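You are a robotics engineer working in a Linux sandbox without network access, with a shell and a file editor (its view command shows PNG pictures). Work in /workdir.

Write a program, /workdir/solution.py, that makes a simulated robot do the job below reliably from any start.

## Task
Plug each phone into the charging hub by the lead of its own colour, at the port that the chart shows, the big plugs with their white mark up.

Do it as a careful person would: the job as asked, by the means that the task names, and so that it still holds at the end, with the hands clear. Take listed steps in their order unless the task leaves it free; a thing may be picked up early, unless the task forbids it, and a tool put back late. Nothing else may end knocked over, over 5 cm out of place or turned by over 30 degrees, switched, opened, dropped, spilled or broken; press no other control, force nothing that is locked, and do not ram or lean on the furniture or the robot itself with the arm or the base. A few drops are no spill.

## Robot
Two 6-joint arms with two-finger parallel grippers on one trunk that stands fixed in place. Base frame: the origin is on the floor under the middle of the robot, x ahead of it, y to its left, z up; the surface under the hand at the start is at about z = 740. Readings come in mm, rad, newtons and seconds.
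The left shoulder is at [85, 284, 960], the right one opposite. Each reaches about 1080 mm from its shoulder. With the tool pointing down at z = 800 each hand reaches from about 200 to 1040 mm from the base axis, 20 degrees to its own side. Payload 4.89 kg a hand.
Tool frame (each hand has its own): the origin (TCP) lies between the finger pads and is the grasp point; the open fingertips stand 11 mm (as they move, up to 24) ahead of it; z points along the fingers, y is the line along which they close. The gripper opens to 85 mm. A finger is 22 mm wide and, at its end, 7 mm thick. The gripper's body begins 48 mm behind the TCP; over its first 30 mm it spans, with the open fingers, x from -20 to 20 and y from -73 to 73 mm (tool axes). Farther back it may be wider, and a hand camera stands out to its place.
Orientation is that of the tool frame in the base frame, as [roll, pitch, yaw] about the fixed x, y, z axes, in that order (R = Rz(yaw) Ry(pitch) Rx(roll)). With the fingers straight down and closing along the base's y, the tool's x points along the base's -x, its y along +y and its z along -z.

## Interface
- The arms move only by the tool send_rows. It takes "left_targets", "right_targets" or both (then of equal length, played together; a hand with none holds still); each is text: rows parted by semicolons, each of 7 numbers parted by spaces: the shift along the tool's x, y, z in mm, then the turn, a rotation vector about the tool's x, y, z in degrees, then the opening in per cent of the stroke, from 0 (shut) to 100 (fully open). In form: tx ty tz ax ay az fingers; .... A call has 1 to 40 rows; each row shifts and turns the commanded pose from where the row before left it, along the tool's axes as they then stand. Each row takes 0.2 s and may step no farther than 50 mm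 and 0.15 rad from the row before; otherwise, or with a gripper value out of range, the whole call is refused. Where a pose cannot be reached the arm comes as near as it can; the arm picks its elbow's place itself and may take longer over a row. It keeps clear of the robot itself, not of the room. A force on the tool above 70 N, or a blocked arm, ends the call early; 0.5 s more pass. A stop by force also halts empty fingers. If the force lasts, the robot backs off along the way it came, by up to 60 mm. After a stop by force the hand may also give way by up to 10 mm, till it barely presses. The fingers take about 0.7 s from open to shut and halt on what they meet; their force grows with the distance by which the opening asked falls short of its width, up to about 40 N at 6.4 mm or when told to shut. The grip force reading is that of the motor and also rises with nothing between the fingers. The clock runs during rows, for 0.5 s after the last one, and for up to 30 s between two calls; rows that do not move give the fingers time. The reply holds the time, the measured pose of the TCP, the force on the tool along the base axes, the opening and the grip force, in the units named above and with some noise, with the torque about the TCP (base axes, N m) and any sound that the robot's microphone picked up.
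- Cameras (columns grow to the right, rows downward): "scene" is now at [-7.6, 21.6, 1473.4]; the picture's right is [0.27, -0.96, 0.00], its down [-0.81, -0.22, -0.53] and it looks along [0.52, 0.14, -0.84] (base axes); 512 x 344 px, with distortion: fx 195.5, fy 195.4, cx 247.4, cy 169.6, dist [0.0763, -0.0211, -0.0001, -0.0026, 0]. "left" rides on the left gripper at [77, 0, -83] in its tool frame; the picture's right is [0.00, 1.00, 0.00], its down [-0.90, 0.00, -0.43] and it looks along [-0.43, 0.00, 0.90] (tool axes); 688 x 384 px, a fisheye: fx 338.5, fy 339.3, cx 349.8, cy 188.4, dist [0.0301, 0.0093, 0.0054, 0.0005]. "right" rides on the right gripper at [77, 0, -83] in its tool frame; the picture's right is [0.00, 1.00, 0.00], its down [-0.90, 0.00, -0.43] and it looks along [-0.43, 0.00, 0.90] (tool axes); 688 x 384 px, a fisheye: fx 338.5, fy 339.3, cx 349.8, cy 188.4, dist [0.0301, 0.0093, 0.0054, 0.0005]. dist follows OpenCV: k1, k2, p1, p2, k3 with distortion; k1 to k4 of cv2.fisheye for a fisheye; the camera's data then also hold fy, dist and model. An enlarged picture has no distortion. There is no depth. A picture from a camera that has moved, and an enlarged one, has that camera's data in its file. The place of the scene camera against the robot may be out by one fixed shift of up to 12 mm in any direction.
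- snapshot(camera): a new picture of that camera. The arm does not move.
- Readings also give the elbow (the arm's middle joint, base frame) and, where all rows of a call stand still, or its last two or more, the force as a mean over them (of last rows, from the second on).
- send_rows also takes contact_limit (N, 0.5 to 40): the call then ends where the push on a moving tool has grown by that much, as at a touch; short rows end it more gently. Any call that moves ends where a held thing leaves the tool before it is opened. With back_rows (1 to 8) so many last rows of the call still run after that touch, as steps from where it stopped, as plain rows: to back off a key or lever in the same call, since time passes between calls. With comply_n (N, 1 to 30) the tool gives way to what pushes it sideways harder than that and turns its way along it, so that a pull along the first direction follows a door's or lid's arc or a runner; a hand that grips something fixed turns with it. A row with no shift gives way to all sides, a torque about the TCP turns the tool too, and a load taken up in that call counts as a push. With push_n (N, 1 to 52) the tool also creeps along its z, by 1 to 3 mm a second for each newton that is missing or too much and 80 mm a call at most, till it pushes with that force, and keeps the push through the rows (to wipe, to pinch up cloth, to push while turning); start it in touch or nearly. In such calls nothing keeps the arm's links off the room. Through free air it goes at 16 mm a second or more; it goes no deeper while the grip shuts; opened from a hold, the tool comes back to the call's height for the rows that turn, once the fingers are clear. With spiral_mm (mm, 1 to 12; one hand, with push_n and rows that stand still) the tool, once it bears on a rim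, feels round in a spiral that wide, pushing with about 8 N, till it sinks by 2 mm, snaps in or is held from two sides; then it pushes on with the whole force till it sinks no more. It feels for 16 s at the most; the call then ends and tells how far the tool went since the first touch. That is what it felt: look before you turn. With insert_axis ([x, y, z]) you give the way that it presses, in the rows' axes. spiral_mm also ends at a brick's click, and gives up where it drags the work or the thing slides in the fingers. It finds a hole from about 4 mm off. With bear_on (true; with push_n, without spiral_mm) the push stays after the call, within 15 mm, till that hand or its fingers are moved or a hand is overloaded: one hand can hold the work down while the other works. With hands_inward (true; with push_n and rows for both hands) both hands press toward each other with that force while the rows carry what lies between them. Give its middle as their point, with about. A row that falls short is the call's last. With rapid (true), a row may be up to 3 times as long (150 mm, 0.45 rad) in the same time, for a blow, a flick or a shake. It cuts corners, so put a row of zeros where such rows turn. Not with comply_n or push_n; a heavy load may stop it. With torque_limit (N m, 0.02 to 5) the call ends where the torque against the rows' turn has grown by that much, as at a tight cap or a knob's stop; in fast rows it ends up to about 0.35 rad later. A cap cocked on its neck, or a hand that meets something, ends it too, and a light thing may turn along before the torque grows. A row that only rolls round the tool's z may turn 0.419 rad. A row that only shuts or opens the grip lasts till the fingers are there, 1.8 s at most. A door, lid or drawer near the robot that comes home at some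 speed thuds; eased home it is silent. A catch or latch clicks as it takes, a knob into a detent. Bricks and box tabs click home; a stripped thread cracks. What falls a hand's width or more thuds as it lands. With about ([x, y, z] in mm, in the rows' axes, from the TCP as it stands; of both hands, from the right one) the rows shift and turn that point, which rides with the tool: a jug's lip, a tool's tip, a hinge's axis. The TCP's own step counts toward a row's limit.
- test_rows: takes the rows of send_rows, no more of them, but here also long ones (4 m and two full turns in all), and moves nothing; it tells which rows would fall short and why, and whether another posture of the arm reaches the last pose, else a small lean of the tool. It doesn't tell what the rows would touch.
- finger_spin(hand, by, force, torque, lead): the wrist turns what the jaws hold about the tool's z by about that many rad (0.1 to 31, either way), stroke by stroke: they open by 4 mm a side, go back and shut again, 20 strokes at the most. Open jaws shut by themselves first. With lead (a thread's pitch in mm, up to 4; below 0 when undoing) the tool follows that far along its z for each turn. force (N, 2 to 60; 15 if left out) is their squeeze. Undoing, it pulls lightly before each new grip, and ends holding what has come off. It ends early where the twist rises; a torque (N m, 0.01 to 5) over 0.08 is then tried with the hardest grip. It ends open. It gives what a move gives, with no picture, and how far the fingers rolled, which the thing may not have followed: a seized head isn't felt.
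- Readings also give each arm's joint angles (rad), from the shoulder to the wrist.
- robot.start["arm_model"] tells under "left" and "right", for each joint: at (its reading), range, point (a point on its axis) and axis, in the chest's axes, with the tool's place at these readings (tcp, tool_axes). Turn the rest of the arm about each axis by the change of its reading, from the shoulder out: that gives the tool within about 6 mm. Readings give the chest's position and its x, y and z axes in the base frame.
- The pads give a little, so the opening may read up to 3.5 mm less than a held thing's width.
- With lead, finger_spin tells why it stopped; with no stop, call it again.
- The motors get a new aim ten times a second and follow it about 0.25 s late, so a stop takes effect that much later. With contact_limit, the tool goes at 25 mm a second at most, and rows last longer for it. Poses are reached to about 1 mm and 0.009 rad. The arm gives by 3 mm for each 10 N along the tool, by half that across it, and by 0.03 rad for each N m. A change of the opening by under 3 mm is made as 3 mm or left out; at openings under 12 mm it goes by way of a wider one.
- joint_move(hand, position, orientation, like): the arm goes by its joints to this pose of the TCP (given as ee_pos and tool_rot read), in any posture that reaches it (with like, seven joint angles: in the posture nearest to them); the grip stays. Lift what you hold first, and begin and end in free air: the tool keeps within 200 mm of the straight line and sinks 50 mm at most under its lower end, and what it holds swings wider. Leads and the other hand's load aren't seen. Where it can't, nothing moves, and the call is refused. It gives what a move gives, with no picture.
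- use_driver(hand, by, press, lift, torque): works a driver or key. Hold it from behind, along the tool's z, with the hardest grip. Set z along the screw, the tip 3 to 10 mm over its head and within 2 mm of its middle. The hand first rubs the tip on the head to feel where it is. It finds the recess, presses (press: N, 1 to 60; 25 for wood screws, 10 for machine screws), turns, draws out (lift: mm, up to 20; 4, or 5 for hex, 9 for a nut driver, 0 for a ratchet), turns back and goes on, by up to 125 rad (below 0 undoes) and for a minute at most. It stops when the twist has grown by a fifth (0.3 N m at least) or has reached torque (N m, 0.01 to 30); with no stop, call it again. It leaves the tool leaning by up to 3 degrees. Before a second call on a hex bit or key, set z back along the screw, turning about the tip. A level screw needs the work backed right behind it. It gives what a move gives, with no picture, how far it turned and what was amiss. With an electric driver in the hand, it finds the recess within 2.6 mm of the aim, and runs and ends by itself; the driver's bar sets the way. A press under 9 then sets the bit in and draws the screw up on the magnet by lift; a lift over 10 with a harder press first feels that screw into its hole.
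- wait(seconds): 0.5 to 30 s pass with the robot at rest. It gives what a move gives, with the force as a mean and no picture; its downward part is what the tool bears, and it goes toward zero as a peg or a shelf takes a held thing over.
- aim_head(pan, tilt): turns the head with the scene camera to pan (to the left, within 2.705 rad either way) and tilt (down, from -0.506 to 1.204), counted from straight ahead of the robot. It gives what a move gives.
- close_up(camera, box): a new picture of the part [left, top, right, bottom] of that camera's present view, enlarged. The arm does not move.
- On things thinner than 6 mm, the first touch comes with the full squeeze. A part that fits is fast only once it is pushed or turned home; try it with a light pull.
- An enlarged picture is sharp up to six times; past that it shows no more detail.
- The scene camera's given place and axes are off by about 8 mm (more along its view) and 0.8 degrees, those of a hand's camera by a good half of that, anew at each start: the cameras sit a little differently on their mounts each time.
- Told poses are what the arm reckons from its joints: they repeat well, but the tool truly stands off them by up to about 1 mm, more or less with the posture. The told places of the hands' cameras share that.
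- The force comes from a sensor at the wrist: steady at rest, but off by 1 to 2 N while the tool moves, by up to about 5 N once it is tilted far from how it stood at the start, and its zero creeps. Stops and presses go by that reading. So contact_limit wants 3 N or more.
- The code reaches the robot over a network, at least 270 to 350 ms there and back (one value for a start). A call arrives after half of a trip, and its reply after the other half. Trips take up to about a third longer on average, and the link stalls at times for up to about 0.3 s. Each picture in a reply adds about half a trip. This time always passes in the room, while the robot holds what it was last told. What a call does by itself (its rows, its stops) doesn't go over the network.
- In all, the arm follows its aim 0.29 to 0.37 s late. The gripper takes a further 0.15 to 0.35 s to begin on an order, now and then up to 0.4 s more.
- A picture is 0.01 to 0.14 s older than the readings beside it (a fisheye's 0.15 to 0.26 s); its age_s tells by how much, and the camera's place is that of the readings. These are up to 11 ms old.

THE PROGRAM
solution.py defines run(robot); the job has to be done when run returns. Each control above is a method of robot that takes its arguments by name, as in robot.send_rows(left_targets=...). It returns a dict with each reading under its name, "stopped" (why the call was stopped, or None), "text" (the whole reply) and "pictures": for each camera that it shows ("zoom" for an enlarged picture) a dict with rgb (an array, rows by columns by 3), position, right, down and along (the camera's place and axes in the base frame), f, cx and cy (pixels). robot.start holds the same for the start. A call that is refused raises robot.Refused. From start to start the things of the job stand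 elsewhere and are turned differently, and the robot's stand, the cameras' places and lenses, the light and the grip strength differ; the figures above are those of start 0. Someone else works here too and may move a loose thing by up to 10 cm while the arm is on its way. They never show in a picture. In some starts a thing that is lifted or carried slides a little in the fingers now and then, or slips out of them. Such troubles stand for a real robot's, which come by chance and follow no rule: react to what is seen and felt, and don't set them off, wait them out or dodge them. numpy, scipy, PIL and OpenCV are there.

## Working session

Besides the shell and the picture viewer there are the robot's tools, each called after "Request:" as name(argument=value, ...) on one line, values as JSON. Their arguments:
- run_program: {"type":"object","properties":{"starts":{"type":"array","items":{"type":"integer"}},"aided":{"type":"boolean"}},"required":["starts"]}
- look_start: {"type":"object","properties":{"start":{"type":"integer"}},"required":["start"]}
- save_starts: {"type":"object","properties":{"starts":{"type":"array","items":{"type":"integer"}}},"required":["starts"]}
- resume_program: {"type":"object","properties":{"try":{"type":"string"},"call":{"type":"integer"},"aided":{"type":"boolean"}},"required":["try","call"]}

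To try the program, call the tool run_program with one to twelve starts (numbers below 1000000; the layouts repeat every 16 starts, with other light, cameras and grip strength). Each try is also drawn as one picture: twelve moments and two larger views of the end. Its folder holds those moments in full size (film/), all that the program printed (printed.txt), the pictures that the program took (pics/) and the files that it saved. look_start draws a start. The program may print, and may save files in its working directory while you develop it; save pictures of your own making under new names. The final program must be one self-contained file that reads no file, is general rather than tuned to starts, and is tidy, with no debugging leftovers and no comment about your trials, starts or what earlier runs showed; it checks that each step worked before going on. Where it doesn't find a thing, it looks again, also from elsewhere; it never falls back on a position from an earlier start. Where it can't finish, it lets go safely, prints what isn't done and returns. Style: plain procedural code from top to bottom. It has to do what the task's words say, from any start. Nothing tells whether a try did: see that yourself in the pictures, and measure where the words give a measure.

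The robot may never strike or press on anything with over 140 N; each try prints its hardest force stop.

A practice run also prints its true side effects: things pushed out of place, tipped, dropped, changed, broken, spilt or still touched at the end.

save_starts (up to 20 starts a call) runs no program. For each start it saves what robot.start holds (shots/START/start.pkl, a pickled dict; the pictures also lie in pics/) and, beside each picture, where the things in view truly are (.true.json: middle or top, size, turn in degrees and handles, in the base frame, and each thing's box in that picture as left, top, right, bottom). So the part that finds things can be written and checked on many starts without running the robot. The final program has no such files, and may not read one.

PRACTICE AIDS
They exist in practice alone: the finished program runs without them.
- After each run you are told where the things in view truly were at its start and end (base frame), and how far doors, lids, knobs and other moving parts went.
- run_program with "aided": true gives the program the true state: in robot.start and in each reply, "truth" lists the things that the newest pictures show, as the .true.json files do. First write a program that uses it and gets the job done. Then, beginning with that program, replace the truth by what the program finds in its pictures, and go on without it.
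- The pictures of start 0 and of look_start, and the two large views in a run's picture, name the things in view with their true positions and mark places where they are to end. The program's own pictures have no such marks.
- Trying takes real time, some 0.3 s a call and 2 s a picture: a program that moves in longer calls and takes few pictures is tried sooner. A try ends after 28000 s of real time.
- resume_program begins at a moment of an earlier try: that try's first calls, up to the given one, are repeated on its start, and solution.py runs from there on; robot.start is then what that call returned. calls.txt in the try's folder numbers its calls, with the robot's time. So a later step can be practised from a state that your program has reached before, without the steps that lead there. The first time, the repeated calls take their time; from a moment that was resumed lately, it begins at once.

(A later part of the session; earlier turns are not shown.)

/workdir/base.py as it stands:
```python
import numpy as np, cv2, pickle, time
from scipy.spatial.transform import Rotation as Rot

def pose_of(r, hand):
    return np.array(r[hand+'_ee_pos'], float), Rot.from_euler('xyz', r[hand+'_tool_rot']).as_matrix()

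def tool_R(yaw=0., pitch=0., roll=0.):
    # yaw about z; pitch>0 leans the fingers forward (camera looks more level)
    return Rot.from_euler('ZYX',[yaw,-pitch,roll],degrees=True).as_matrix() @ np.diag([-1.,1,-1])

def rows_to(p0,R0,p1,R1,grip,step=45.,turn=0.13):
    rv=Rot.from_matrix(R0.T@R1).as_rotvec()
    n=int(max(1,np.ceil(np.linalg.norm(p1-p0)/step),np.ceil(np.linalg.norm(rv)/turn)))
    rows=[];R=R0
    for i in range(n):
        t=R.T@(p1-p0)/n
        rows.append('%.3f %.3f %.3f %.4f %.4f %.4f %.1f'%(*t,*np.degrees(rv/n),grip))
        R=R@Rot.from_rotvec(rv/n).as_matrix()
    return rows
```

Request:
run_program(starts=[0], aided=true)

```text
start 0: the program ran to its end; ended at 15 s after 12 calls; force stops 0; side effects: none; picture: runs/002_start0/film.png
truly, at the start (base frame, mm): red lead middle [412.0, 190.0, 744.0]; big red plug middle [515.0, 245.0, 745.0], turned -83.0 degrees; small red plug middle [528.0, 160.0, 745.0], turned -84.0 degrees; yellow lead middle [488.0, -110.0, 742.0]; big yellow plug middle [607.0, -95.0, 744.0], turned -105.0 degrees; small yellow plug middle [583.0, -182.0, 744.0], turned -105.0 degrees; blue lead middle [418.0, 316.0, 742.0]; big blue plug middle [494.0, 409.0, 744.0], turned -61.0 degrees; small blue plug middle [537.0, 330.0, 744.0], turned -61.0 degrees; orange lead middle [467.0, 189.0, 743.0]; big orange plug middle [584.0, 163.0, 744.0], turned -126.0 degrees; small orange plug middle [530.0, 89.0, 744.0], turned -123.0 degrees; purple lead middle [355.0, -21.0, 742.0]; big purple plug middle [442.0, 60.0, 744.0], turned -69.0 degrees; small purple plug middle [474.0, -24.0, 744.0], turned -69.0 degrees
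truly, at the end (base frame, mm): red lead middle [412.0, 190.0, 744.0]; big red plug middle [515.0, 245.0, 745.0], turned -83.0 degrees; small red plug middle [528.0, 160.0, 745.0], turned -84.0 degrees; yellow lead middle [488.0, -110.0, 742.0]; big yellow plug middle [607.0, -95.0, 744.0], turned -105.0 degrees; small yellow plug middle [583.0, -182.0, 744.0], turned -105.0 degrees; blue lead middle [418.0, 316.0, 742.0]; big blue plug middle [494.0, 409.0, 744.0], turned -61.0 degrees; small blue plug middle [537.0, 330.0, 744.0], turned -61.0 degrees; orange lead middle [467.0, 189.0, 743.0]; big orange plug middle [584.0, 163.0, 744.0], turned -126.0 degrees; small orange plug middle [530.0, 89.0, 744.0], turned -123.0 degrees; purple lead middle [355.0, -21.0, 742.0]; big purple plug middle [442.0, 60.0, 744.0], turned -69.0 degrees; small purple plug middle [474.0, -24.0, 744.0], turned -69.0 degrees
_elbow: [194.1, -396.0, 1363.1]
left joints allow a turn about the tool's z of: [3.316, -2.618]
chest position: [-0.0, 0.1, 960.0]
chest axes: [[1.0, 0.0, 0.0], [0.0, 1.0, 0.0], [0.0, 0.0, 1.0]]
head pan, tilt: [0.269, 1.007]
zoom [172, 96, 516, 288] {'zoom': {'position': array([483.4, 129.5, 981.8]), 'right': array([-5.e-04,  1.e+00,  5.e-04]), 'down': array([9.032e-01, 3.000e-04, 4.293e-01]), 'along': array([ 4.293e-01,  7.000e-04, -9.032e-01]), 'f': 606.0, 'cx': 357.5, 'cy': 336.3, 'age_s': 0.208, 'rgb': (688, 688, 3)}} 1.07
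1.79 times; it has an f, cx and cy of its own
go [560, 100, 830] -> [559.9, 100.6, 830.6] [-3.14, 0.349, -3.142] None [] 1.47 5.3
zoom [172, 96, 516, 288] {'zoom': {'position': array([459.4, 100.7, 881.4]), 'right': array([ 1.e-04,  1.e+00, -5.e-04]), 'down': array([7.017e-01, 4.000e-04, 7.125e-01]), 'along': array([ 7.125e-01, -4.000e-04, -7.017e-01]), 'f': 606.0, 'cx': 357.5, 'cy': 336.3, 'age_s': 0.188, 'rgb': (688, 688, 3)}} 1.28
zoom [284, 130, 404, 200] {'zoom': {'position': array([459.4, 100.7, 881.4]), 'right': array([-0.e+00,  1.e+00, -5.e-04]), 'down': array([7.017e-01, 4.000e-04, 7.124e-01]), 'along': array([ 7.124e-01, -4.000e-04, -7.017e-01]), 'f': 1905.8, 'cx': 377.9, 'cy': 478.4, 'age_s': 0.208, 'rgb': (688, 688, 3)}} 0.95
go [560, 260, 830] -> [559.5, 260.1, 830.4] [-3.14, 0.349, -3.14] None [] 1.77 8.5
zoom [172, 96, 516, 288] {'zoom': {'position': array([458.9, 259.8, 881.2]), 'right': array([ 2.e-04,  1.e+00, -7.e-04]), 'down': array([7.018e-01, 4.000e-04, 7.124e-01]), 'along': array([ 7.124e-01, -7.000e-04, -7.018e-01]), 'f': 606.0, 'cx': 357.5, 'cy': 336.3, 'age_s': 0.185, 'rgb': (688, 688, 3)}} 0.99
go [540, 245, 800] -> [540.7, 245.5, 799.5] [-3.14, -0.002, -3.141] None [] 1.56 11.1
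zoom [250, 96, 450, 288] {'zoom': {'position': array([464.1, 245.5, 882. ]), 'right': array([-3.e-04,  1.e+00, -2.e-04]), 'down': array([9.035e-01, 4.000e-04, 4.287e-01]), 'along': array([ 4.287e-01, -1.000e-04, -9.035e-01]), 'f': 1103.9, 'cx': 343.1, 'cy': 330.8, 'age_s': 0.197, 'rgb': (688, 688, 3)}} 1.12
go [540, 245, 900] -> [539.8, 244.3, 900.2] [3.135, 0.0, 3.142] None [] 1.55 13.7
zoom [230, 30, 350, 120] {'zoom': {'position': array([  -7.6,   21.6, 1473.4]), 'right': array([ 0.2659, -0.964 ,  0.    ]), 'down': array([-0.8145, -0.2246, -0.5349]), 'along': array([ 0.5156,  0.1422, -0.8449]), 'f': 780.1, 'cx': 89.4, 'cy': 539.5, 'age_s': 0.04, 'rgb': (346, 512, 3)}} 0.63
taken ['stopped', 'text', 'taken', 'truth', 'pictures']
```

```bash
cd /workdir; ls -R runs/002_start0 | head -70; head -c 2500 runs/002_start0/printed.txt; cat runs/002_start0/calls.txt; ls; ls pics
```

```text
runs/002_start0:
calls.txt
film
film.png
log.pkl
pics
printed.txt
solution.py

runs/002_start0/film:
00_0s.png
01_0s.png
02_5s.png
03_5s.png
04_5s.png
05_5s.png
06_11s.png
07_11s.png
08_11s.png
09_11s.png
10_15s.png
11_15s.png

runs/002_start0/pics:
000_left.json
000_left.png
000_right.json
000_right.png
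000_scene.json
000_scene.png
002_zoom.json
002_zoom.png
005_zoom.json
005_zoom.png
006_zoom.json
006_zoom.png
008_zoom.json
008_zoom.png
011_zoom.json
011_zoom.png
013_zoom.json
013_zoom.png
014_left.json
014_left.png
go [560, 130, 900] -> [560.1, 129.5, 899.5] [3.142, 0.0, -3.142] None [] 1.89 2.7
time: 2.7
left_ee_pos: [560.1, 129.5, 899.5]
left_tool_rot: [3.142, 0.0, -3.142]
left_ft_force: [-0.8, -1.2, -0.7]
left_mean force: [-0.38, -1.48, -0.97]
left_moment: [0.17, -0.1, 0.0]
left_width: 85.2
left_finger_force: 0.1
left_joint angles: [0.291, 0.332, 0.0, 1.836, 2.166, 1.571, 0.293]
left_elbow: [190.1, 373.0, 1362.0]
right_ee_pos: [656.9, -211.3, 1034.6]
right_tool_rot: [-3.142, -0.002, -3.141]
right_ft_force: [-0.4, 0.0, 0.0]
right_mean force: [-0.22, -0.11, 0.08]
right_moment: [0.01, -0.08, 0.01]
right_width: 85.2
right_finger_force: 0.1
right_joint angles: [0.122, 0.325, 0.0, 1.468, 1.791, 1.571, 0.124]
right_elbow: [194.1, -396.0, 1363.1]
left joints allow a turn about the tool's z of: [3.316, -2.618]
chest position: [-0.0, 0.1, 960.0]
chest axes: [[1.0, 0.0, 0.0], [0.0, 1.0, 0.0], [0.0, 0.0, 1.0]]
head pan, tilt: [0.269, 1.007]
zoom [172, 96, 516, 288] {'zoom': {'position': array([483.4, 129.5, 981.8]), 'right': array([-5.e-04,  1.e+00,  5.e-04]), 'down': array([9.032e-01, 3.000e-04, 4.293e-01]), 'along': array([ 4.293e-01,  7.000e-04, -9.032e-01]), 'f': 606.0, 'cx': 357.5, 'cy': 336.3, 'age_s': 0.208, 'rgb': (688, 688, 3)}} 1.07
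1.79 times; it has an f, cx and cy of its own
go [560, 100, 830] -> [559.9, 100.6, 830.6] [-3.14, 0.349, -3.142] None [] 1.47 5.3
zoom [172, 96, 516, 288] {'zoom': {'position': array([459.4, 100.7, 881.4]), 'right': array([ 1.e-04,  1.e+00, -5.e-04]), 'down': array([7.017e-01, 4.000e-04, 7.125e-01]), 'along': array([ 7.125e-01, -4.000e-04, -7.017e-01]), 'f': 606.0, 'cx': 357.5, 'cy': 336.3, 'age_s': 0.188, 'rgb': (688, 688, 3)}} 1.28
zoom [284, 130, 404, 200] {'zoom': {'position': array([459.4, 100.7, 881.4]), 'right': array([-0.e+00,  1.e+00, -5.e-04]), 'down': array([7.017e-01, 4.000e-04, 7.124e-01]), 'along': array([ 7.124e-01, -4.000e-04, -7.017e-01]), 'f': 1905.8, 'cx': 377.9, 'cy': 478.4, 'age_s': 0.208, 'rgb': (688, 688, 3)}} 0.95
go [560, 260, 830] -> [559.5, 260.1, 830.4] [-3.14, 0.349, -3.14] None [] 1.77 8.5
zoom [172, 96, 516, 288] {'zoom': {'position': array([458.9, 259.8, 881.2]), 'right': array([ 2.e-04,  1.e+00, -7.e-04]), 'down': array([7.018e-01, 4.000e-04, 7.124e-01]), 'along': array([ 7.124e-01, -7.000e-04, -7.018e-01]), 'f': 606.0, 'cx': 357.5, 'cy': 336.3, 'age_s': 0.185, 'rgb': (688, 688, 3)}} 0.99
go [540, 245, 800] -> [540.7, 245.5, 799.5] [-3.14, -0.002, -3.141] None [] 1.56 11.1
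zoom [250, 96, 450, 288] {'zoom'1 2.7 s send_rows
2 3.1 s close_up
3 5.3 s send_rows
4 5.6 s close_up
5 6.1 s close_up
6 8.5 s send_rows
7 8.9 s close_up
8 11.1 s send_rows
9 11.5 s close_up
10 13.7 s send_rows
11 14.1 s close_up
12 14.6 s snapshot
base.py
mont.py
mont2.py
pics
runs
shots
solution.py
start0
v
```

```bash
cd /workdir; cat > tile.py <<'E'
import cv2,sys,numpy as np
def tile(ims,cols,out,size=None):
    if size: ims=[cv2.resize(i,(size,int(i.shape[0]*size/i.shape[1])),interpolation=cv2.INTER_AREA) for i in ims]
    H=max(i.shape[0] for i in ims);W=max(i.shape[1] for i in ims)
    rows=(len(ims)+cols-1)//cols
    o=np.zeros((rows*H,cols*W,3),np.uint8)
    for k,i in enumerate(ims):
        if i.ndim==2: i=cv2.cvtColor(i,cv2.COLOR_GRAY2BGR)
        o[k//cols*H:k//cols*H+i.shape[0],k%cols*W:k%cols*W+i.shape[1]]=i
    cv2.imwrite(out,o)
if __name__=='__main__':
    cols=int(sys.argv[1]);size=int(sys.argv[2])
    ims=[]
    for f in sys.argv[3:]:
        i=cv2.imread(f)
        cv2.putText(i,f.split('/')[-1][:-4],(5,18),0,0.6,(0,255,255),2)
        ims.append(i)
    tile(ims,cols,'v/a.png',size or None)
E
python3 tile.py 3 0 runs/002_start0/pics/*zoom.png
```

```text
(no output)
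```

View /workdir/v/a.png

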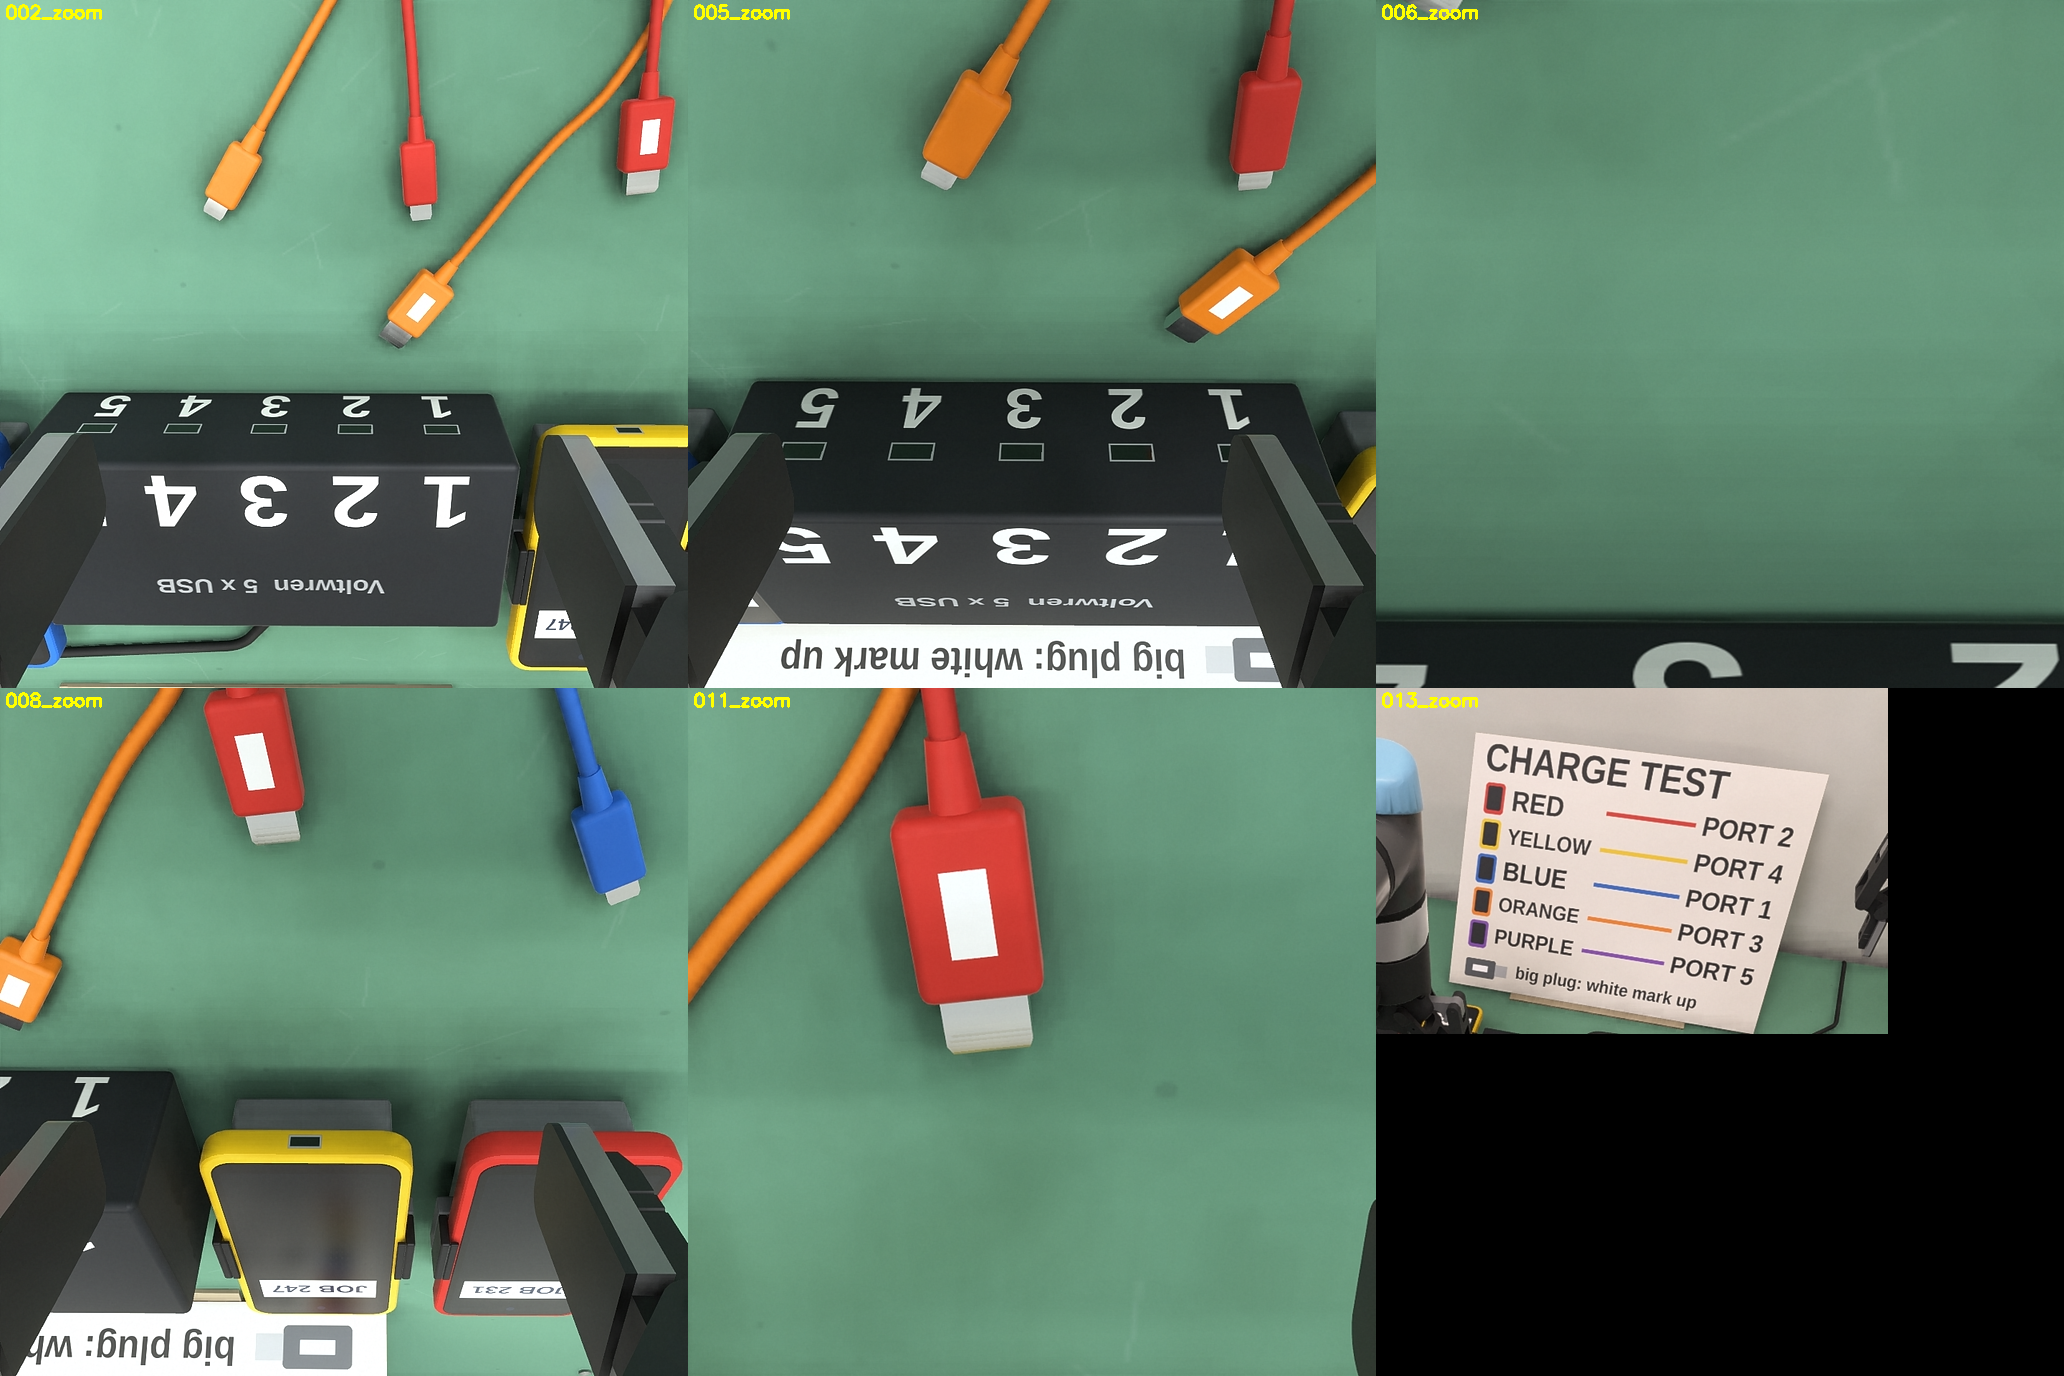

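```bash
cd /workdir; cat >> base.py <<'E'

class Rig:
    def __init__(s,robot):
        s.robot=robot; s.r=robot.start; s.log=[]; s.grip={'left':100,'right':100}
    def go(s,hand,p,R,grip=None,still=2,step=45.,**kw):
        if grip is not None: s.grip[hand]=grip
        g=s.grip[hand]
        p0,R0=pose_of(s.r,hand)
        rows=rows_to(p0,R0,np.array(p,float),R,g,step)+['0 0 0 0 0 0 %.1f'%g]*still
        t=time.time()
        s.r=r=s.robot.send_rows(**{hand+'_targets':';'.join(rows)},**kw)
        print('go',hand,np.round(p,1),'->',r[hand+'_ee_pos'],r[hand+'_tool_rot'],'F',r.get(hand+'_mean force',r[hand+'_ft_force']),'M',r[hand+'_moment'],'w',r[hand+'_width'],r[hand+'_finger_force'],r['stopped'],round(time.time()-t,2),r['time'])
        return r
    def zoom(s,cam,box,tag=''):
        z=s.robot.close_up(camera=cam,box=[int(b) for b in box])
        p=dict(z['pictures']['zoom']);p['tag']=tag;p['cam']=cam;p['r']={k:v for k,v in s.r.items() if k!='pictures'};p['truth']=z.get('truth')
        s.log.append(p)
        return z
    def zoom_at(s,hand,X,half,tag=''):
        p,R=pose_of(s.r,hand)
        q=R.T@(np.array(X,float)-p)-[77,0,-83]
        c=np.array([q[1],-.903*q[0]-.429*q[2],-.429*q[0]+.903*q[2]])
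        rr=np.hypot(c[0],c[1]);th=np.arctan2(rr,c[2]);th*=1+.03*th*th
        u=349.8+338.5*th*c[0]/max(rr,1e-9);v=188.4+339*th*c[1]/max(rr,1e-9)
        h=338*half/np.linalg.norm(c)
        return s.zoom(hand,[max(0,u-h),max(0,v-h),min(688,u+h),min(384,v+h)],tag)
    def aim(s,hand,X,dist,R,**kw):
        d=R@np.array([-.3,0,.954])
        s.go(hand,np.array(X,float)-d*dist-R@np.array([77,0,-83.]),R,**kw)
    def save(s):
        pickle.dump(s.log,open('log.pkl','wb'))
E
cat base.py > solution.py; cat >> solution.py <<'E'
def run(robot):
    g=Rig(robot)
    g.zoom('left',[0,0,688,384],'full')
    hub=[650,97,772]
    for yaw,pitch,d in [(0,20,200),(30,20,200),(-30,20,200),(0,45,220),(0,0,220),(25,40,220),(-25,5,220)]:
        g.aim('left',hub,d,tool_R(yaw,pitch))
        g.zoom_at('left',hub,85,'hub')
    g.aim('left',hub,170,tool_R(0,40))
    g.zoom_at('left',hub,25,'hubport')
    ph=[650,228,770]
    g.go('left',[500,200,900],tool_R(0,20))
    for yaw,pitch,d in [(0,40,180),(25,20,180),(-25,20,180)]:
        g.aim('left',ph,d,tool_R(yaw,pitch))
        g.zoom_at('left',ph,50,'phone')
    for name,X in (('big',[494,409,744]),('small',[537,330,744])):
        g.go('left',[500,370,880],tool_R(29,0))
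        for yaw,pitch,d in [(29,-20,170),(29,30,170),(119,-20,170),(119,40,170),(-61,30,170)]:
            g.aim('left',X,d,tool_R(yaw,pitch))
            g.zoom_at('left',X,30,name)
    g.go('left',[500,370,900],tool_R(0,0))
    g.save()
E
```

```text
(no output)
```

Request:
run_program(starts=[0], aided=true)

```text
start 0: the program ran to its end; ended at 92 s after 47 calls; force stops 0; side effects: none; picture: runs/003_start0/film.png
truly, at the start (base frame, mm): red lead middle [412.0, 190.0, 744.0]; big red plug middle [515.0, 245.0, 745.0], turned -83.0 degrees; small red plug middle [528.0, 160.0, 745.0], turned -84.0 degrees; yellow lead middle [488.0, -110.0, 742.0]; big yellow plug middle [607.0, -95.0, 744.0], turned -105.0 degrees; small yellow plug middle [583.0, -182.0, 744.0], turned -105.0 degrees; blue lead middle [418.0, 316.0, 742.0]; big blue plug middle [494.0, 409.0, 744.0], turned -61.0 degrees; small blue plug middle [537.0, 330.0, 744.0], turned -61.0 degrees; orange lead middle [467.0, 189.0, 743.0]; big orange plug middle [584.0, 163.0, 744.0], turned -126.0 degrees; small orange plug middle [530.0, 89.0, 744.0], turned -123.0 degrees; purple lead middle [355.0, -21.0, 742.0]; big purple plug middle [442.0, 60.0, 744.0], turned -69.0 degrees; small purple plug middle [474.0, -24.0, 744.0], turned -69.0 degrees
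truly, at the end (base frame, mm): red lead middle [412.0, 190.0, 744.0]; big red plug middle [515.0, 245.0, 745.0], turned -83.0 degrees; small red plug middle [528.0, 160.0, 745.0], turned -84.0 degrees; yellow lead middle [488.0, -110.0, 742.0]; big yellow plug middle [607.0, -95.0, 744.0], turned -105.0 degrees; small yellow plug middle [583.0, -182.0, 744.0], turned -105.0 degrees; blue lead middle [418.0, 316.0, 742.0]; big blue plug middle [494.0, 409.0, 744.0], turned -61.0 degrees; small blue plug middle [537.0, 330.0, 744.0], turned -61.0 degrees; orange lead middle [467.0, 189.0, 743.0]; big orange plug middle [584.0, 163.0, 744.0], turned -126.0 degrees; small orange plug middle [530.0, 89.0, 744.0], turned -123.0 degrees; purple lead middle [355.0, -21.0, 742.0]; big purple plug middle [442.0, 60.0, 744.0], turned -69.0 degrees; small purple plug middle [474.0, -24.0, 744.0], turned -69.0 degrees
w 85.2 0.3 None 2.14 27.3
go left [500 200 900] -> [499.8, 200.5, 899.8] [-3.136, 0.351, -3.14] F [-1.11, 0.2, -1.04] M [0.04, -0.07, 0.02] w 85.2 0.0 None 1.66 30.1
go left [610.6 228.  852.7] -> [610.5, 227.8, 852.3] [3.14, 0.695, 3.14] F [-0.72, -0.11, -0.23] M [0.04, -0.34, 0.03] w 85.2 0.1 None 1.37 32.1
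go left [642.1 224.3 861.2] -> [641.9, 224.7, 861.9] [-3.138, 0.356, -2.704] F [-0.57, -0.28, -1.45] M [0.04, -0.11, 0.0] w 85.2 0.0 None 1.85 35.1
go left [642.1 231.7 861.2] -> [642.3, 231.4, 860.6] [3.14, 0.344, 2.705] F [-0.59, -0.58, -0.93] M [0.05, -0.06, 0.04] w 85.2 0.0 None 1.73 38.5
go left [500 370 880] -> [499.7, 369.6, 879.8] [-3.141, -0.003, -2.638] F [-0.69, 0.09, -1.12] M [0.08, -0.02, 0.01] w 85.2 0.1 None 1.94 42.0
go left [539.1 434.  809.5] -> [538.6, 434.8, 809.7] [3.141, -0.345, -2.632] F [0.57, -0.35, -0.56] M [0.0, 0.12, 0.0] w 85.2 0.0 None 1.2 44.0
go left [479.1 400.7 825.6] -> [479.8, 400.4, 825.8] [-3.135, 0.52, -2.63] F [-1.01, 0.5, -0.14] M [-0.02, -0.15, -0.08] w 85.2 0.0 None 1.85 47.3
go left [469.  454.1 809.5] -> [469.0, 454.4, 809.6] [-3.14, -0.345, -1.068] F [-0.13, -0.52, -0.75] M [0.03, 0.03, 0.03] w 85.2 0.2 None 2.66 52.0
go left [509.  381.9 821.4] -> [508.8, 381.6, 821.8] [-3.141, 0.698, -1.065] F [0.11, -0.6, -0.96] M [0.13, 0.03, 0.01] w 85.2 0.0 None 1.92 55.8
go left [485.7 423.9 825.6] -> [485.5, 424.0, 825.8] [-3.141, 0.524, 2.075] F [-0.36, -0.74, -0.95] M [0.07, -0.02, 0.04] w 85.2 0.0 None 3.98 62.7
go left [500 370 880] -> [500.4, 370.1, 879.7] [-3.14, 0.0, -2.632] F [-0.5, -0.1, -0.83] M [-0.04, -0.06, 0.02] w 85.2 0.1 None 2.43 67.2
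go left [582.1 355.  809.5] -> [581.6, 355.6, 808.9] [-3.142, -0.352, -2.634] F [1.12, -0.66, -1.04] M [0.01, 0.16, -0.01] w 85.2 0.0 None 1.07 69.2
go left [522.1 321.7 825.6] -> [522.2, 320.9, 825.6] [3.138, 0.527, -2.639] F [-0.42, 0.41, -0.87] M [0.02, -0.12, -0.05] w 85.2 0.1 None 1.74 72.6
go left [512.  375.1 809.5] -> [512.5, 375.2, 810.1] [-3.142, -0.354, -1.065] F [-0.75, -0.19, -0.5] M [-0.02, -0.09, 0.05] w 85.2 0.0 None 2.4 77.4
go left [552.  302.9 821.4] -> [551.9, 302.8, 820.9] [3.14, 0.698, -1.066] F [-0.48, -1.01, -1.45] M [0.25, -0.01, -0.08] w 85.2 0.1 None 1.78 81.2
go left [528.7 344.9 825.6] -> [528.2, 344.9, 825.6] [3.14, 0.524, 2.07] F [-0.65, -0.33, -0.87] M [0.01, -0.02, 0.03] w 85.2 0.0 None 3.45 88.2
go left [500 370 900] -> [499.9, 369.9, 900.0] [3.14, -0.004, -3.136] F [-0.89, -0.47, -1.33] M [0.09, -0.09, 0.0] w 85.2 0.0 None 1.88 92.1
```

```bash
cd /workdir; f=(runs/003_start0/pics/*zoom.png); python3 tile.py 4 500 ${f[@]:0:12}; cp v/a.png v/b.png; python3 tile.py 5 400 ${f[@]:12:10}; cat ${f[0]%.png}.json
```

```text
{"position": [462.3, 370.9, 1102.9], "right": [-0.0005, 1.0, 0.0003], "down": [0.9034, 0.0003, 0.4289], "along": [0.4289, 0.0005, -0.9034], "f": 200.5, "cx": 355.4, "cy": 339.1, "age_s": 0.198}
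```

View /workdir/v/b.png

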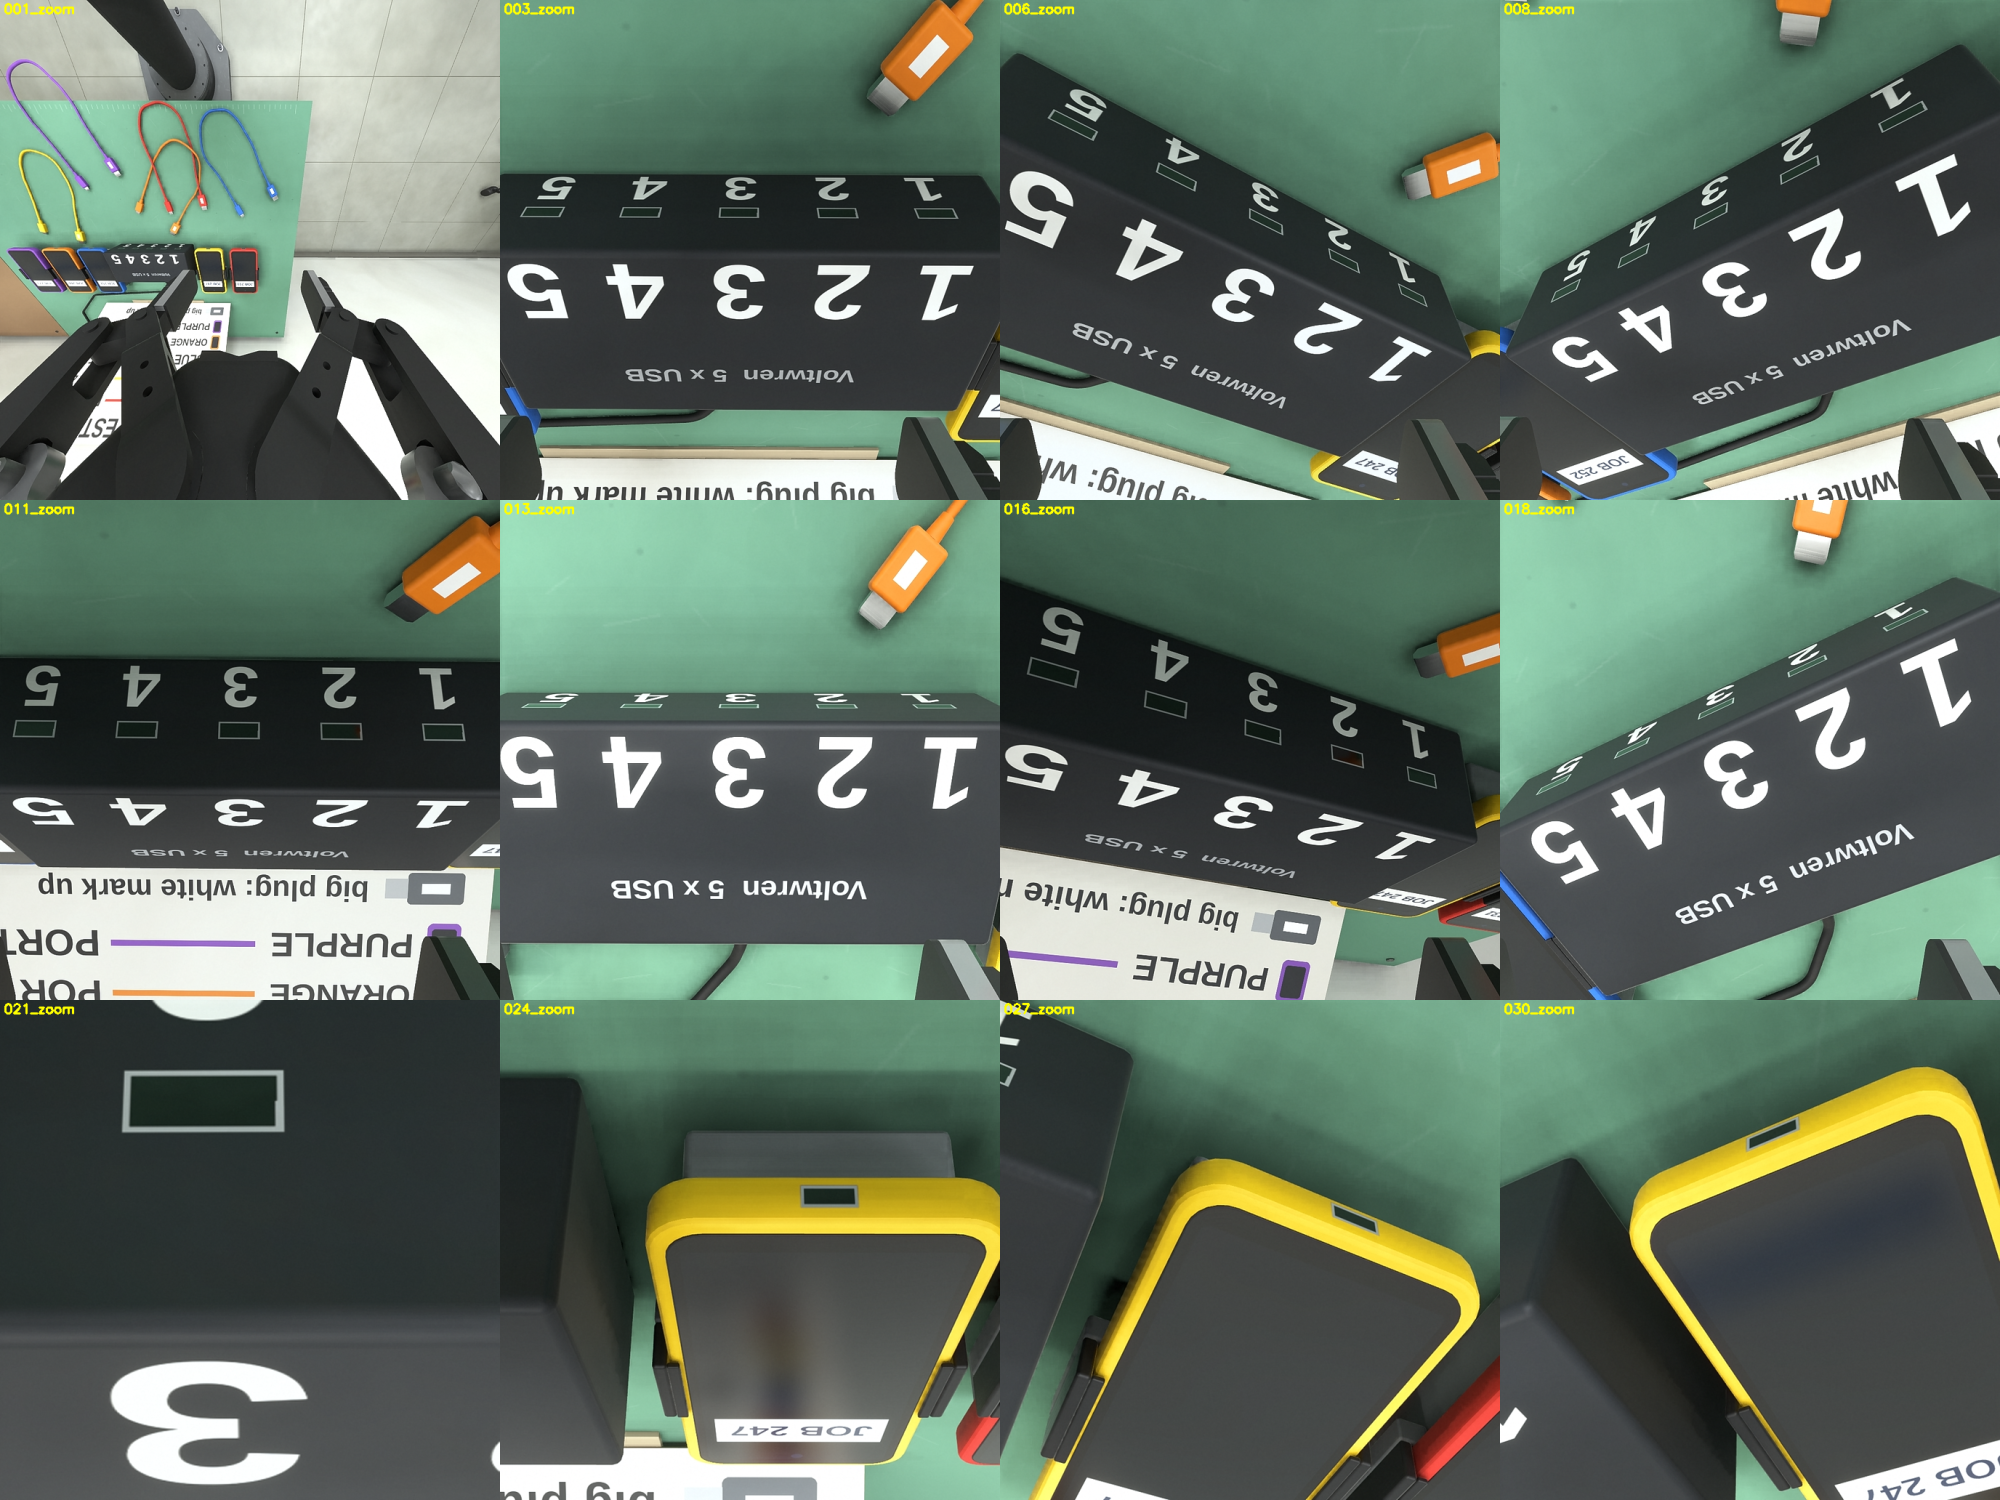

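View /workdir/v/a.png

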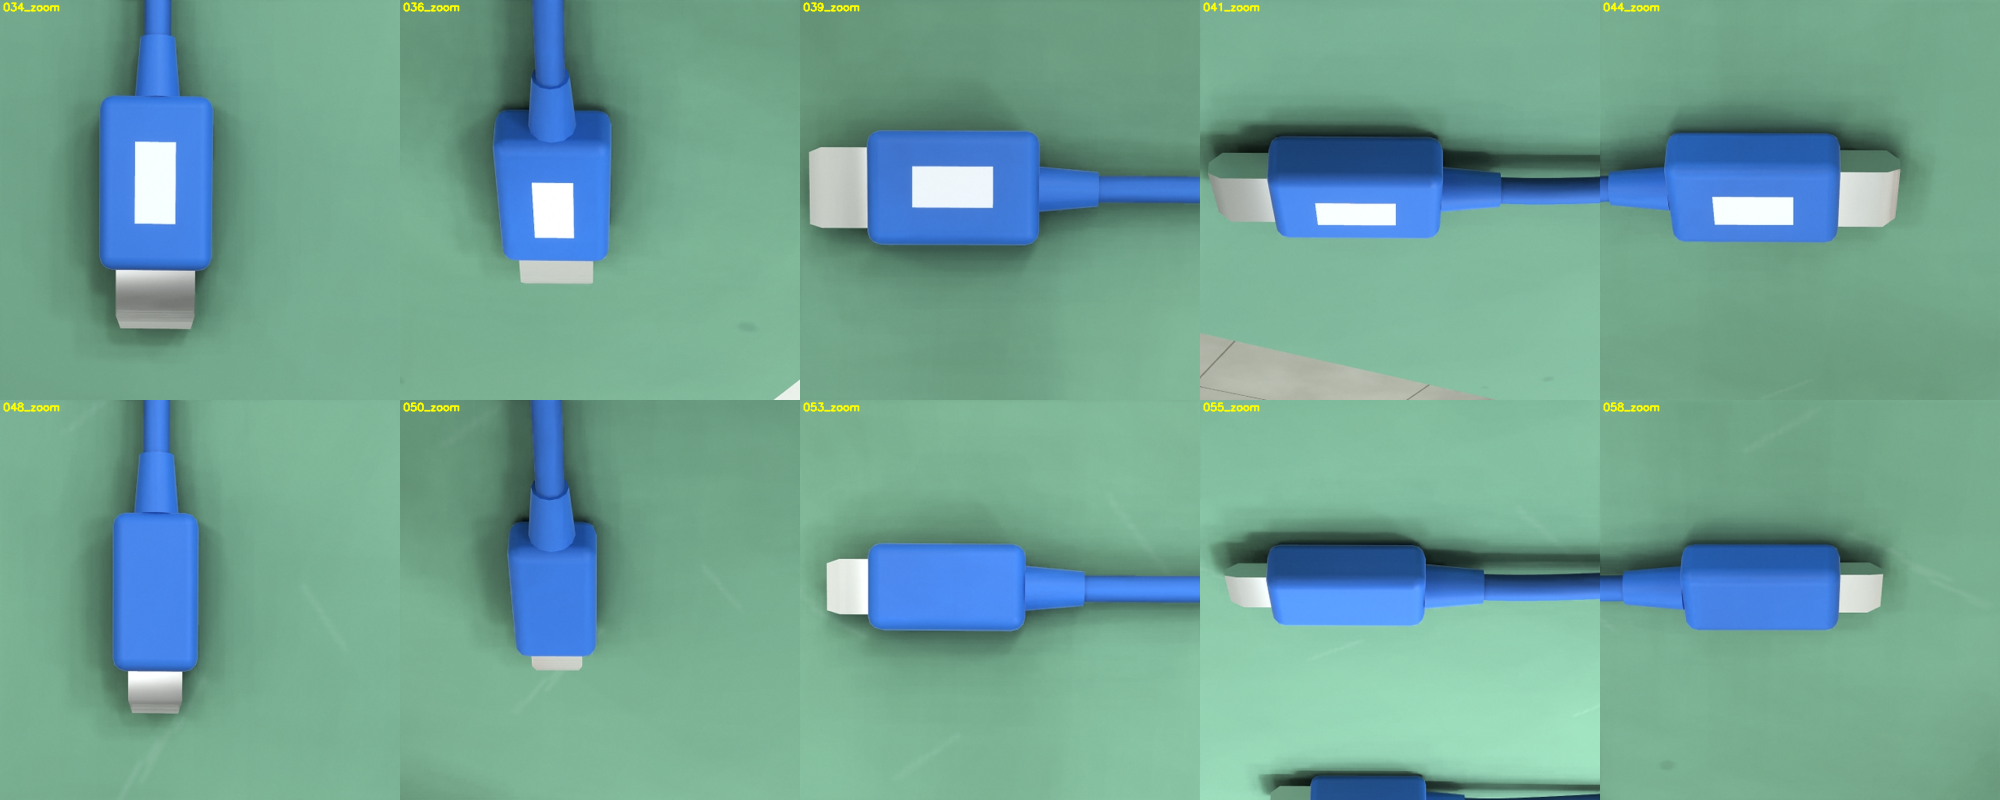

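```bash
cd /workdir; cat > cal0.py <<'E'
import pickle,numpy as np,cv2
from scipy.optimize import least_squares
from scipy.spatial.transform import Rotation as Rot
np.set_printoptions(precision=3,suppress=True,linewidth=150)
L=pickle.load(open('runs/003_start0/log.pkl','rb'))
def cam(p,c):
    A=np.array([p['right'],p['down'],p['along']]).T
    U,_,V=np.linalg.svd(A);A=U@V
    return p['position']+A@c[:3],A@Rot.from_rotvec(c[3:6]).as_matrix()
def proj(p,c,X):
    o,A=cam(p,c);q=(np.asarray(X)-o)@A
    return q[...,:2]/q[...,2:]*p['f']+[p['cx'],p['cy']]
def warp(p,c,O,u,v,nu,nv,res):
    a=(np.arange(nu)-(nu-1)/2)*res;b=(np.arange(nv)-(nv-1)/2)*res
    X=np.array(O)+a[None,:,None]*np.array(u)+b[:,None,None]*np.array(v)
    m=proj(p,c,X).astype(np.float32)
    return cv2.remap(p['rgb'],m[...,0],m[...,1],cv2.INTER_LINEAR),X
if __name__=='__main__':
    H=[p for p in L if p['tag']=='hub']
    c=np.zeros(6);z=798
    for it in range(3):
        obs=[];ims=[]
        for k,p in enumerate(H):
            im,X=warp(p,c,[665,97,z],[0,-1,0],[-1,0,0],900,300,0.2)
            ims.append(im)
            m=(im.min(2)>190).astype(np.uint8)
            n,lab,st,ce=cv2.connectedComponentsWithStats(m)
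            ok=cv2.erode((im.max(2)>0).astype(np.uint8),np.ones((5,5)))
            for i in range(1,n):
                if st[i,4]*.04>90 and st[i,4]*.04<400 and ok[lab==i].all():
                    P=X[lab==i].mean(0)
                    j=int(round((P[1]-97)/32))
                    if abs(j)<=2: obs.append((k,j+2,proj(p,c,P)))
        def res(x):
            return np.concatenate([proj(H[k],x[:6],x[6+3*j:9+3*j])-uv for k,j,uv in obs])
        x0=np.r_[c,np.concatenate([[665,97+32*(j-2),z] for j in range(5)])]
        s=least_squares(res,x0,loss='soft_l1')
        c=s.x[:6];P=s.x[6:].reshape(5,3);z=P[:,2].mean()
        print(len(obs),c,P,np.std(s.fun))
    print(s.fun.reshape(-1,2))
    cv2.imwrite('v/a.png',np.vstack(ims[:5])[:,:,::-1])
    np.save('c0.npy',c)
E
python3 cal0.py
```

```text
29 [-0.819  6.436  2.479  0.007  0.026 -0.046] [[654.587  26.745 800.163]
 [651.074  60.141 799.753]
 [651.544  94.661 798.922]
 [650.523 130.563 797.756]
 [649.137 167.199 796.32 ]] 1.8845020474026613
33 [ 2.076  0.864  4.298 -0.013  0.022 -0.006] [[649.121  29.025 795.55 ]
 [648.326  62.634 795.614]
 [648.11   97.926 795.942]
 [647.803 133.593 797.168]
 [648.551 169.12  797.35 ]] 1.4095542131396919
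34 [ 5.997  1.193  0.813 -0.009  0.005  0.001] [[648.108  28.083 794.756]
 [647.562  62.529 794.923]
 [647.854  98.653 795.15 ]
 [647.302 135.347 795.645]
 [646.603 171.124 796.116]] 0.5643843829260949
[[ 0.685  0.271]
 [ 0.797  0.976]
 [ 0.789  0.599]
 [ 0.77   0.335]
 [ 0.587  0.871]
 [ 0.283 -0.507]
 [ 0.327 -0.33 ]
 [-0.023 -0.506]
 [-0.257  0.221]
 [ 0.01  -0.082]
 [ 0.168  0.563]
 [ 0.182  1.199]
 [ 0.016  1.289]
 [-1.142 -0.07 ]
 [-2.041 -1.099]
 [-0.273 -0.251]
 [-0.046 -0.022]
 [ 0.263 -0.298]
 [ 0.617 -0.623]
 [ 0.891 -0.439]
 [-0.307 -0.029]
 [-0.048 -0.117]
 [-0.103  0.   ]
 [-0.292 -0.159]
 [-0.704  0.49 ]
 [-0.38   0.158]
 [-0.535 -0.088]
 [-0.379  0.063]
 [-0.498  0.271]
 [ 0.026 -0.737]
 [-0.003 -0.912]
 [-0.09  -0.446]
 [-0.019  0.031]
 [ 0.134  0.308]]
```

```bash
cd /workdir; sed -i 's#/32))#/35.5))#; s/97+32\*/97+35*/; s/range(3):/range(6):/; s/\[665,97,z\]/[655,97,z]/; s/900,300,0.2/1000,200,0.2/' cal0.py; python3 cal0.py | grep -A5 '^3[0-9]' | tail -42; cat > m1.py <<'E'
from cal0 import *
c=np.load('c0.npy')
H=[p for p in L if p['tag'] in('hub','hubport')]
# find face x by agreement
best=[]
for x in np.arange(625,640,.25):
    ims=[warp(H[k],c,[x,98,768],[0,-1,0],[0,0,-1],800,250,0.2)[0].astype(float).mean(2) for k in (0,1,2,3,5)]
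    ims=[(i-cv2.GaussianBlur(i,(0,0),8)) for i in ims]
    best.append((np.std(sum(i/i.std() for i in ims)),x))
print(max(best))
x=max(best)[1]
ims=[warp(H[k],c,[x,98,768],[0,-1,0],[0,0,-1],1900,600,0.1)[0] for k in (0,3,7)]
cv2.imwrite('v/a.png',np.vstack(ims)[:,:,::-1])
E
python3 m1.py
```

```text
33 [ 2.081  0.869  4.279 -0.013  0.022 -0.006] [[649.119  29.018 795.553]
 [648.325  62.631 795.617]
 [648.109  97.926 795.946]
 [647.803 133.596 797.173]
 [648.556 169.125 797.355]] 1.4098534421836961
34 [ 5.995  1.183  0.899 -0.009  0.005  0.001] [[648.116  28.113 794.756]
 [647.567  62.542 794.917]
 [647.852  98.651 795.137]
 [647.291 135.327 795.627]
 [646.595 171.097 796.084]] 0.5619671384063917
34 [ 7.461  2.161  0.335 -0.003 -0.001  0.   ] [[648.013  28.075 794.617]
 [647.425  62.726 794.703]
 [647.804  98.984 794.733]
 [647.345 135.899 794.86 ]
 [646.71  172.009 794.957]] 0.34333266784517
34 [ 7.682  2.619 -0.156 -0.    -0.001 -0.004] [[648.204  28.005 794.628]
 [647.524  62.744 794.658]
 [647.764  99.137 794.628]
 [647.166 136.155 794.67 ]
 [646.495 172.381 794.59 ]] 0.33695717108572554
34 [ 7.568  2.535 -0.018 -0.001 -0.    -0.004] [[648.239  28.014 794.557]
 [647.487  62.764 794.661]
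 [647.742  99.119 794.621]
 [647.154 136.115 794.639]
 [646.454 172.333 794.582]] 0.35583568736453514
[[ 0.42  -0.137]
(np.float64(4.670120902677078), np.float64(630.0))
```

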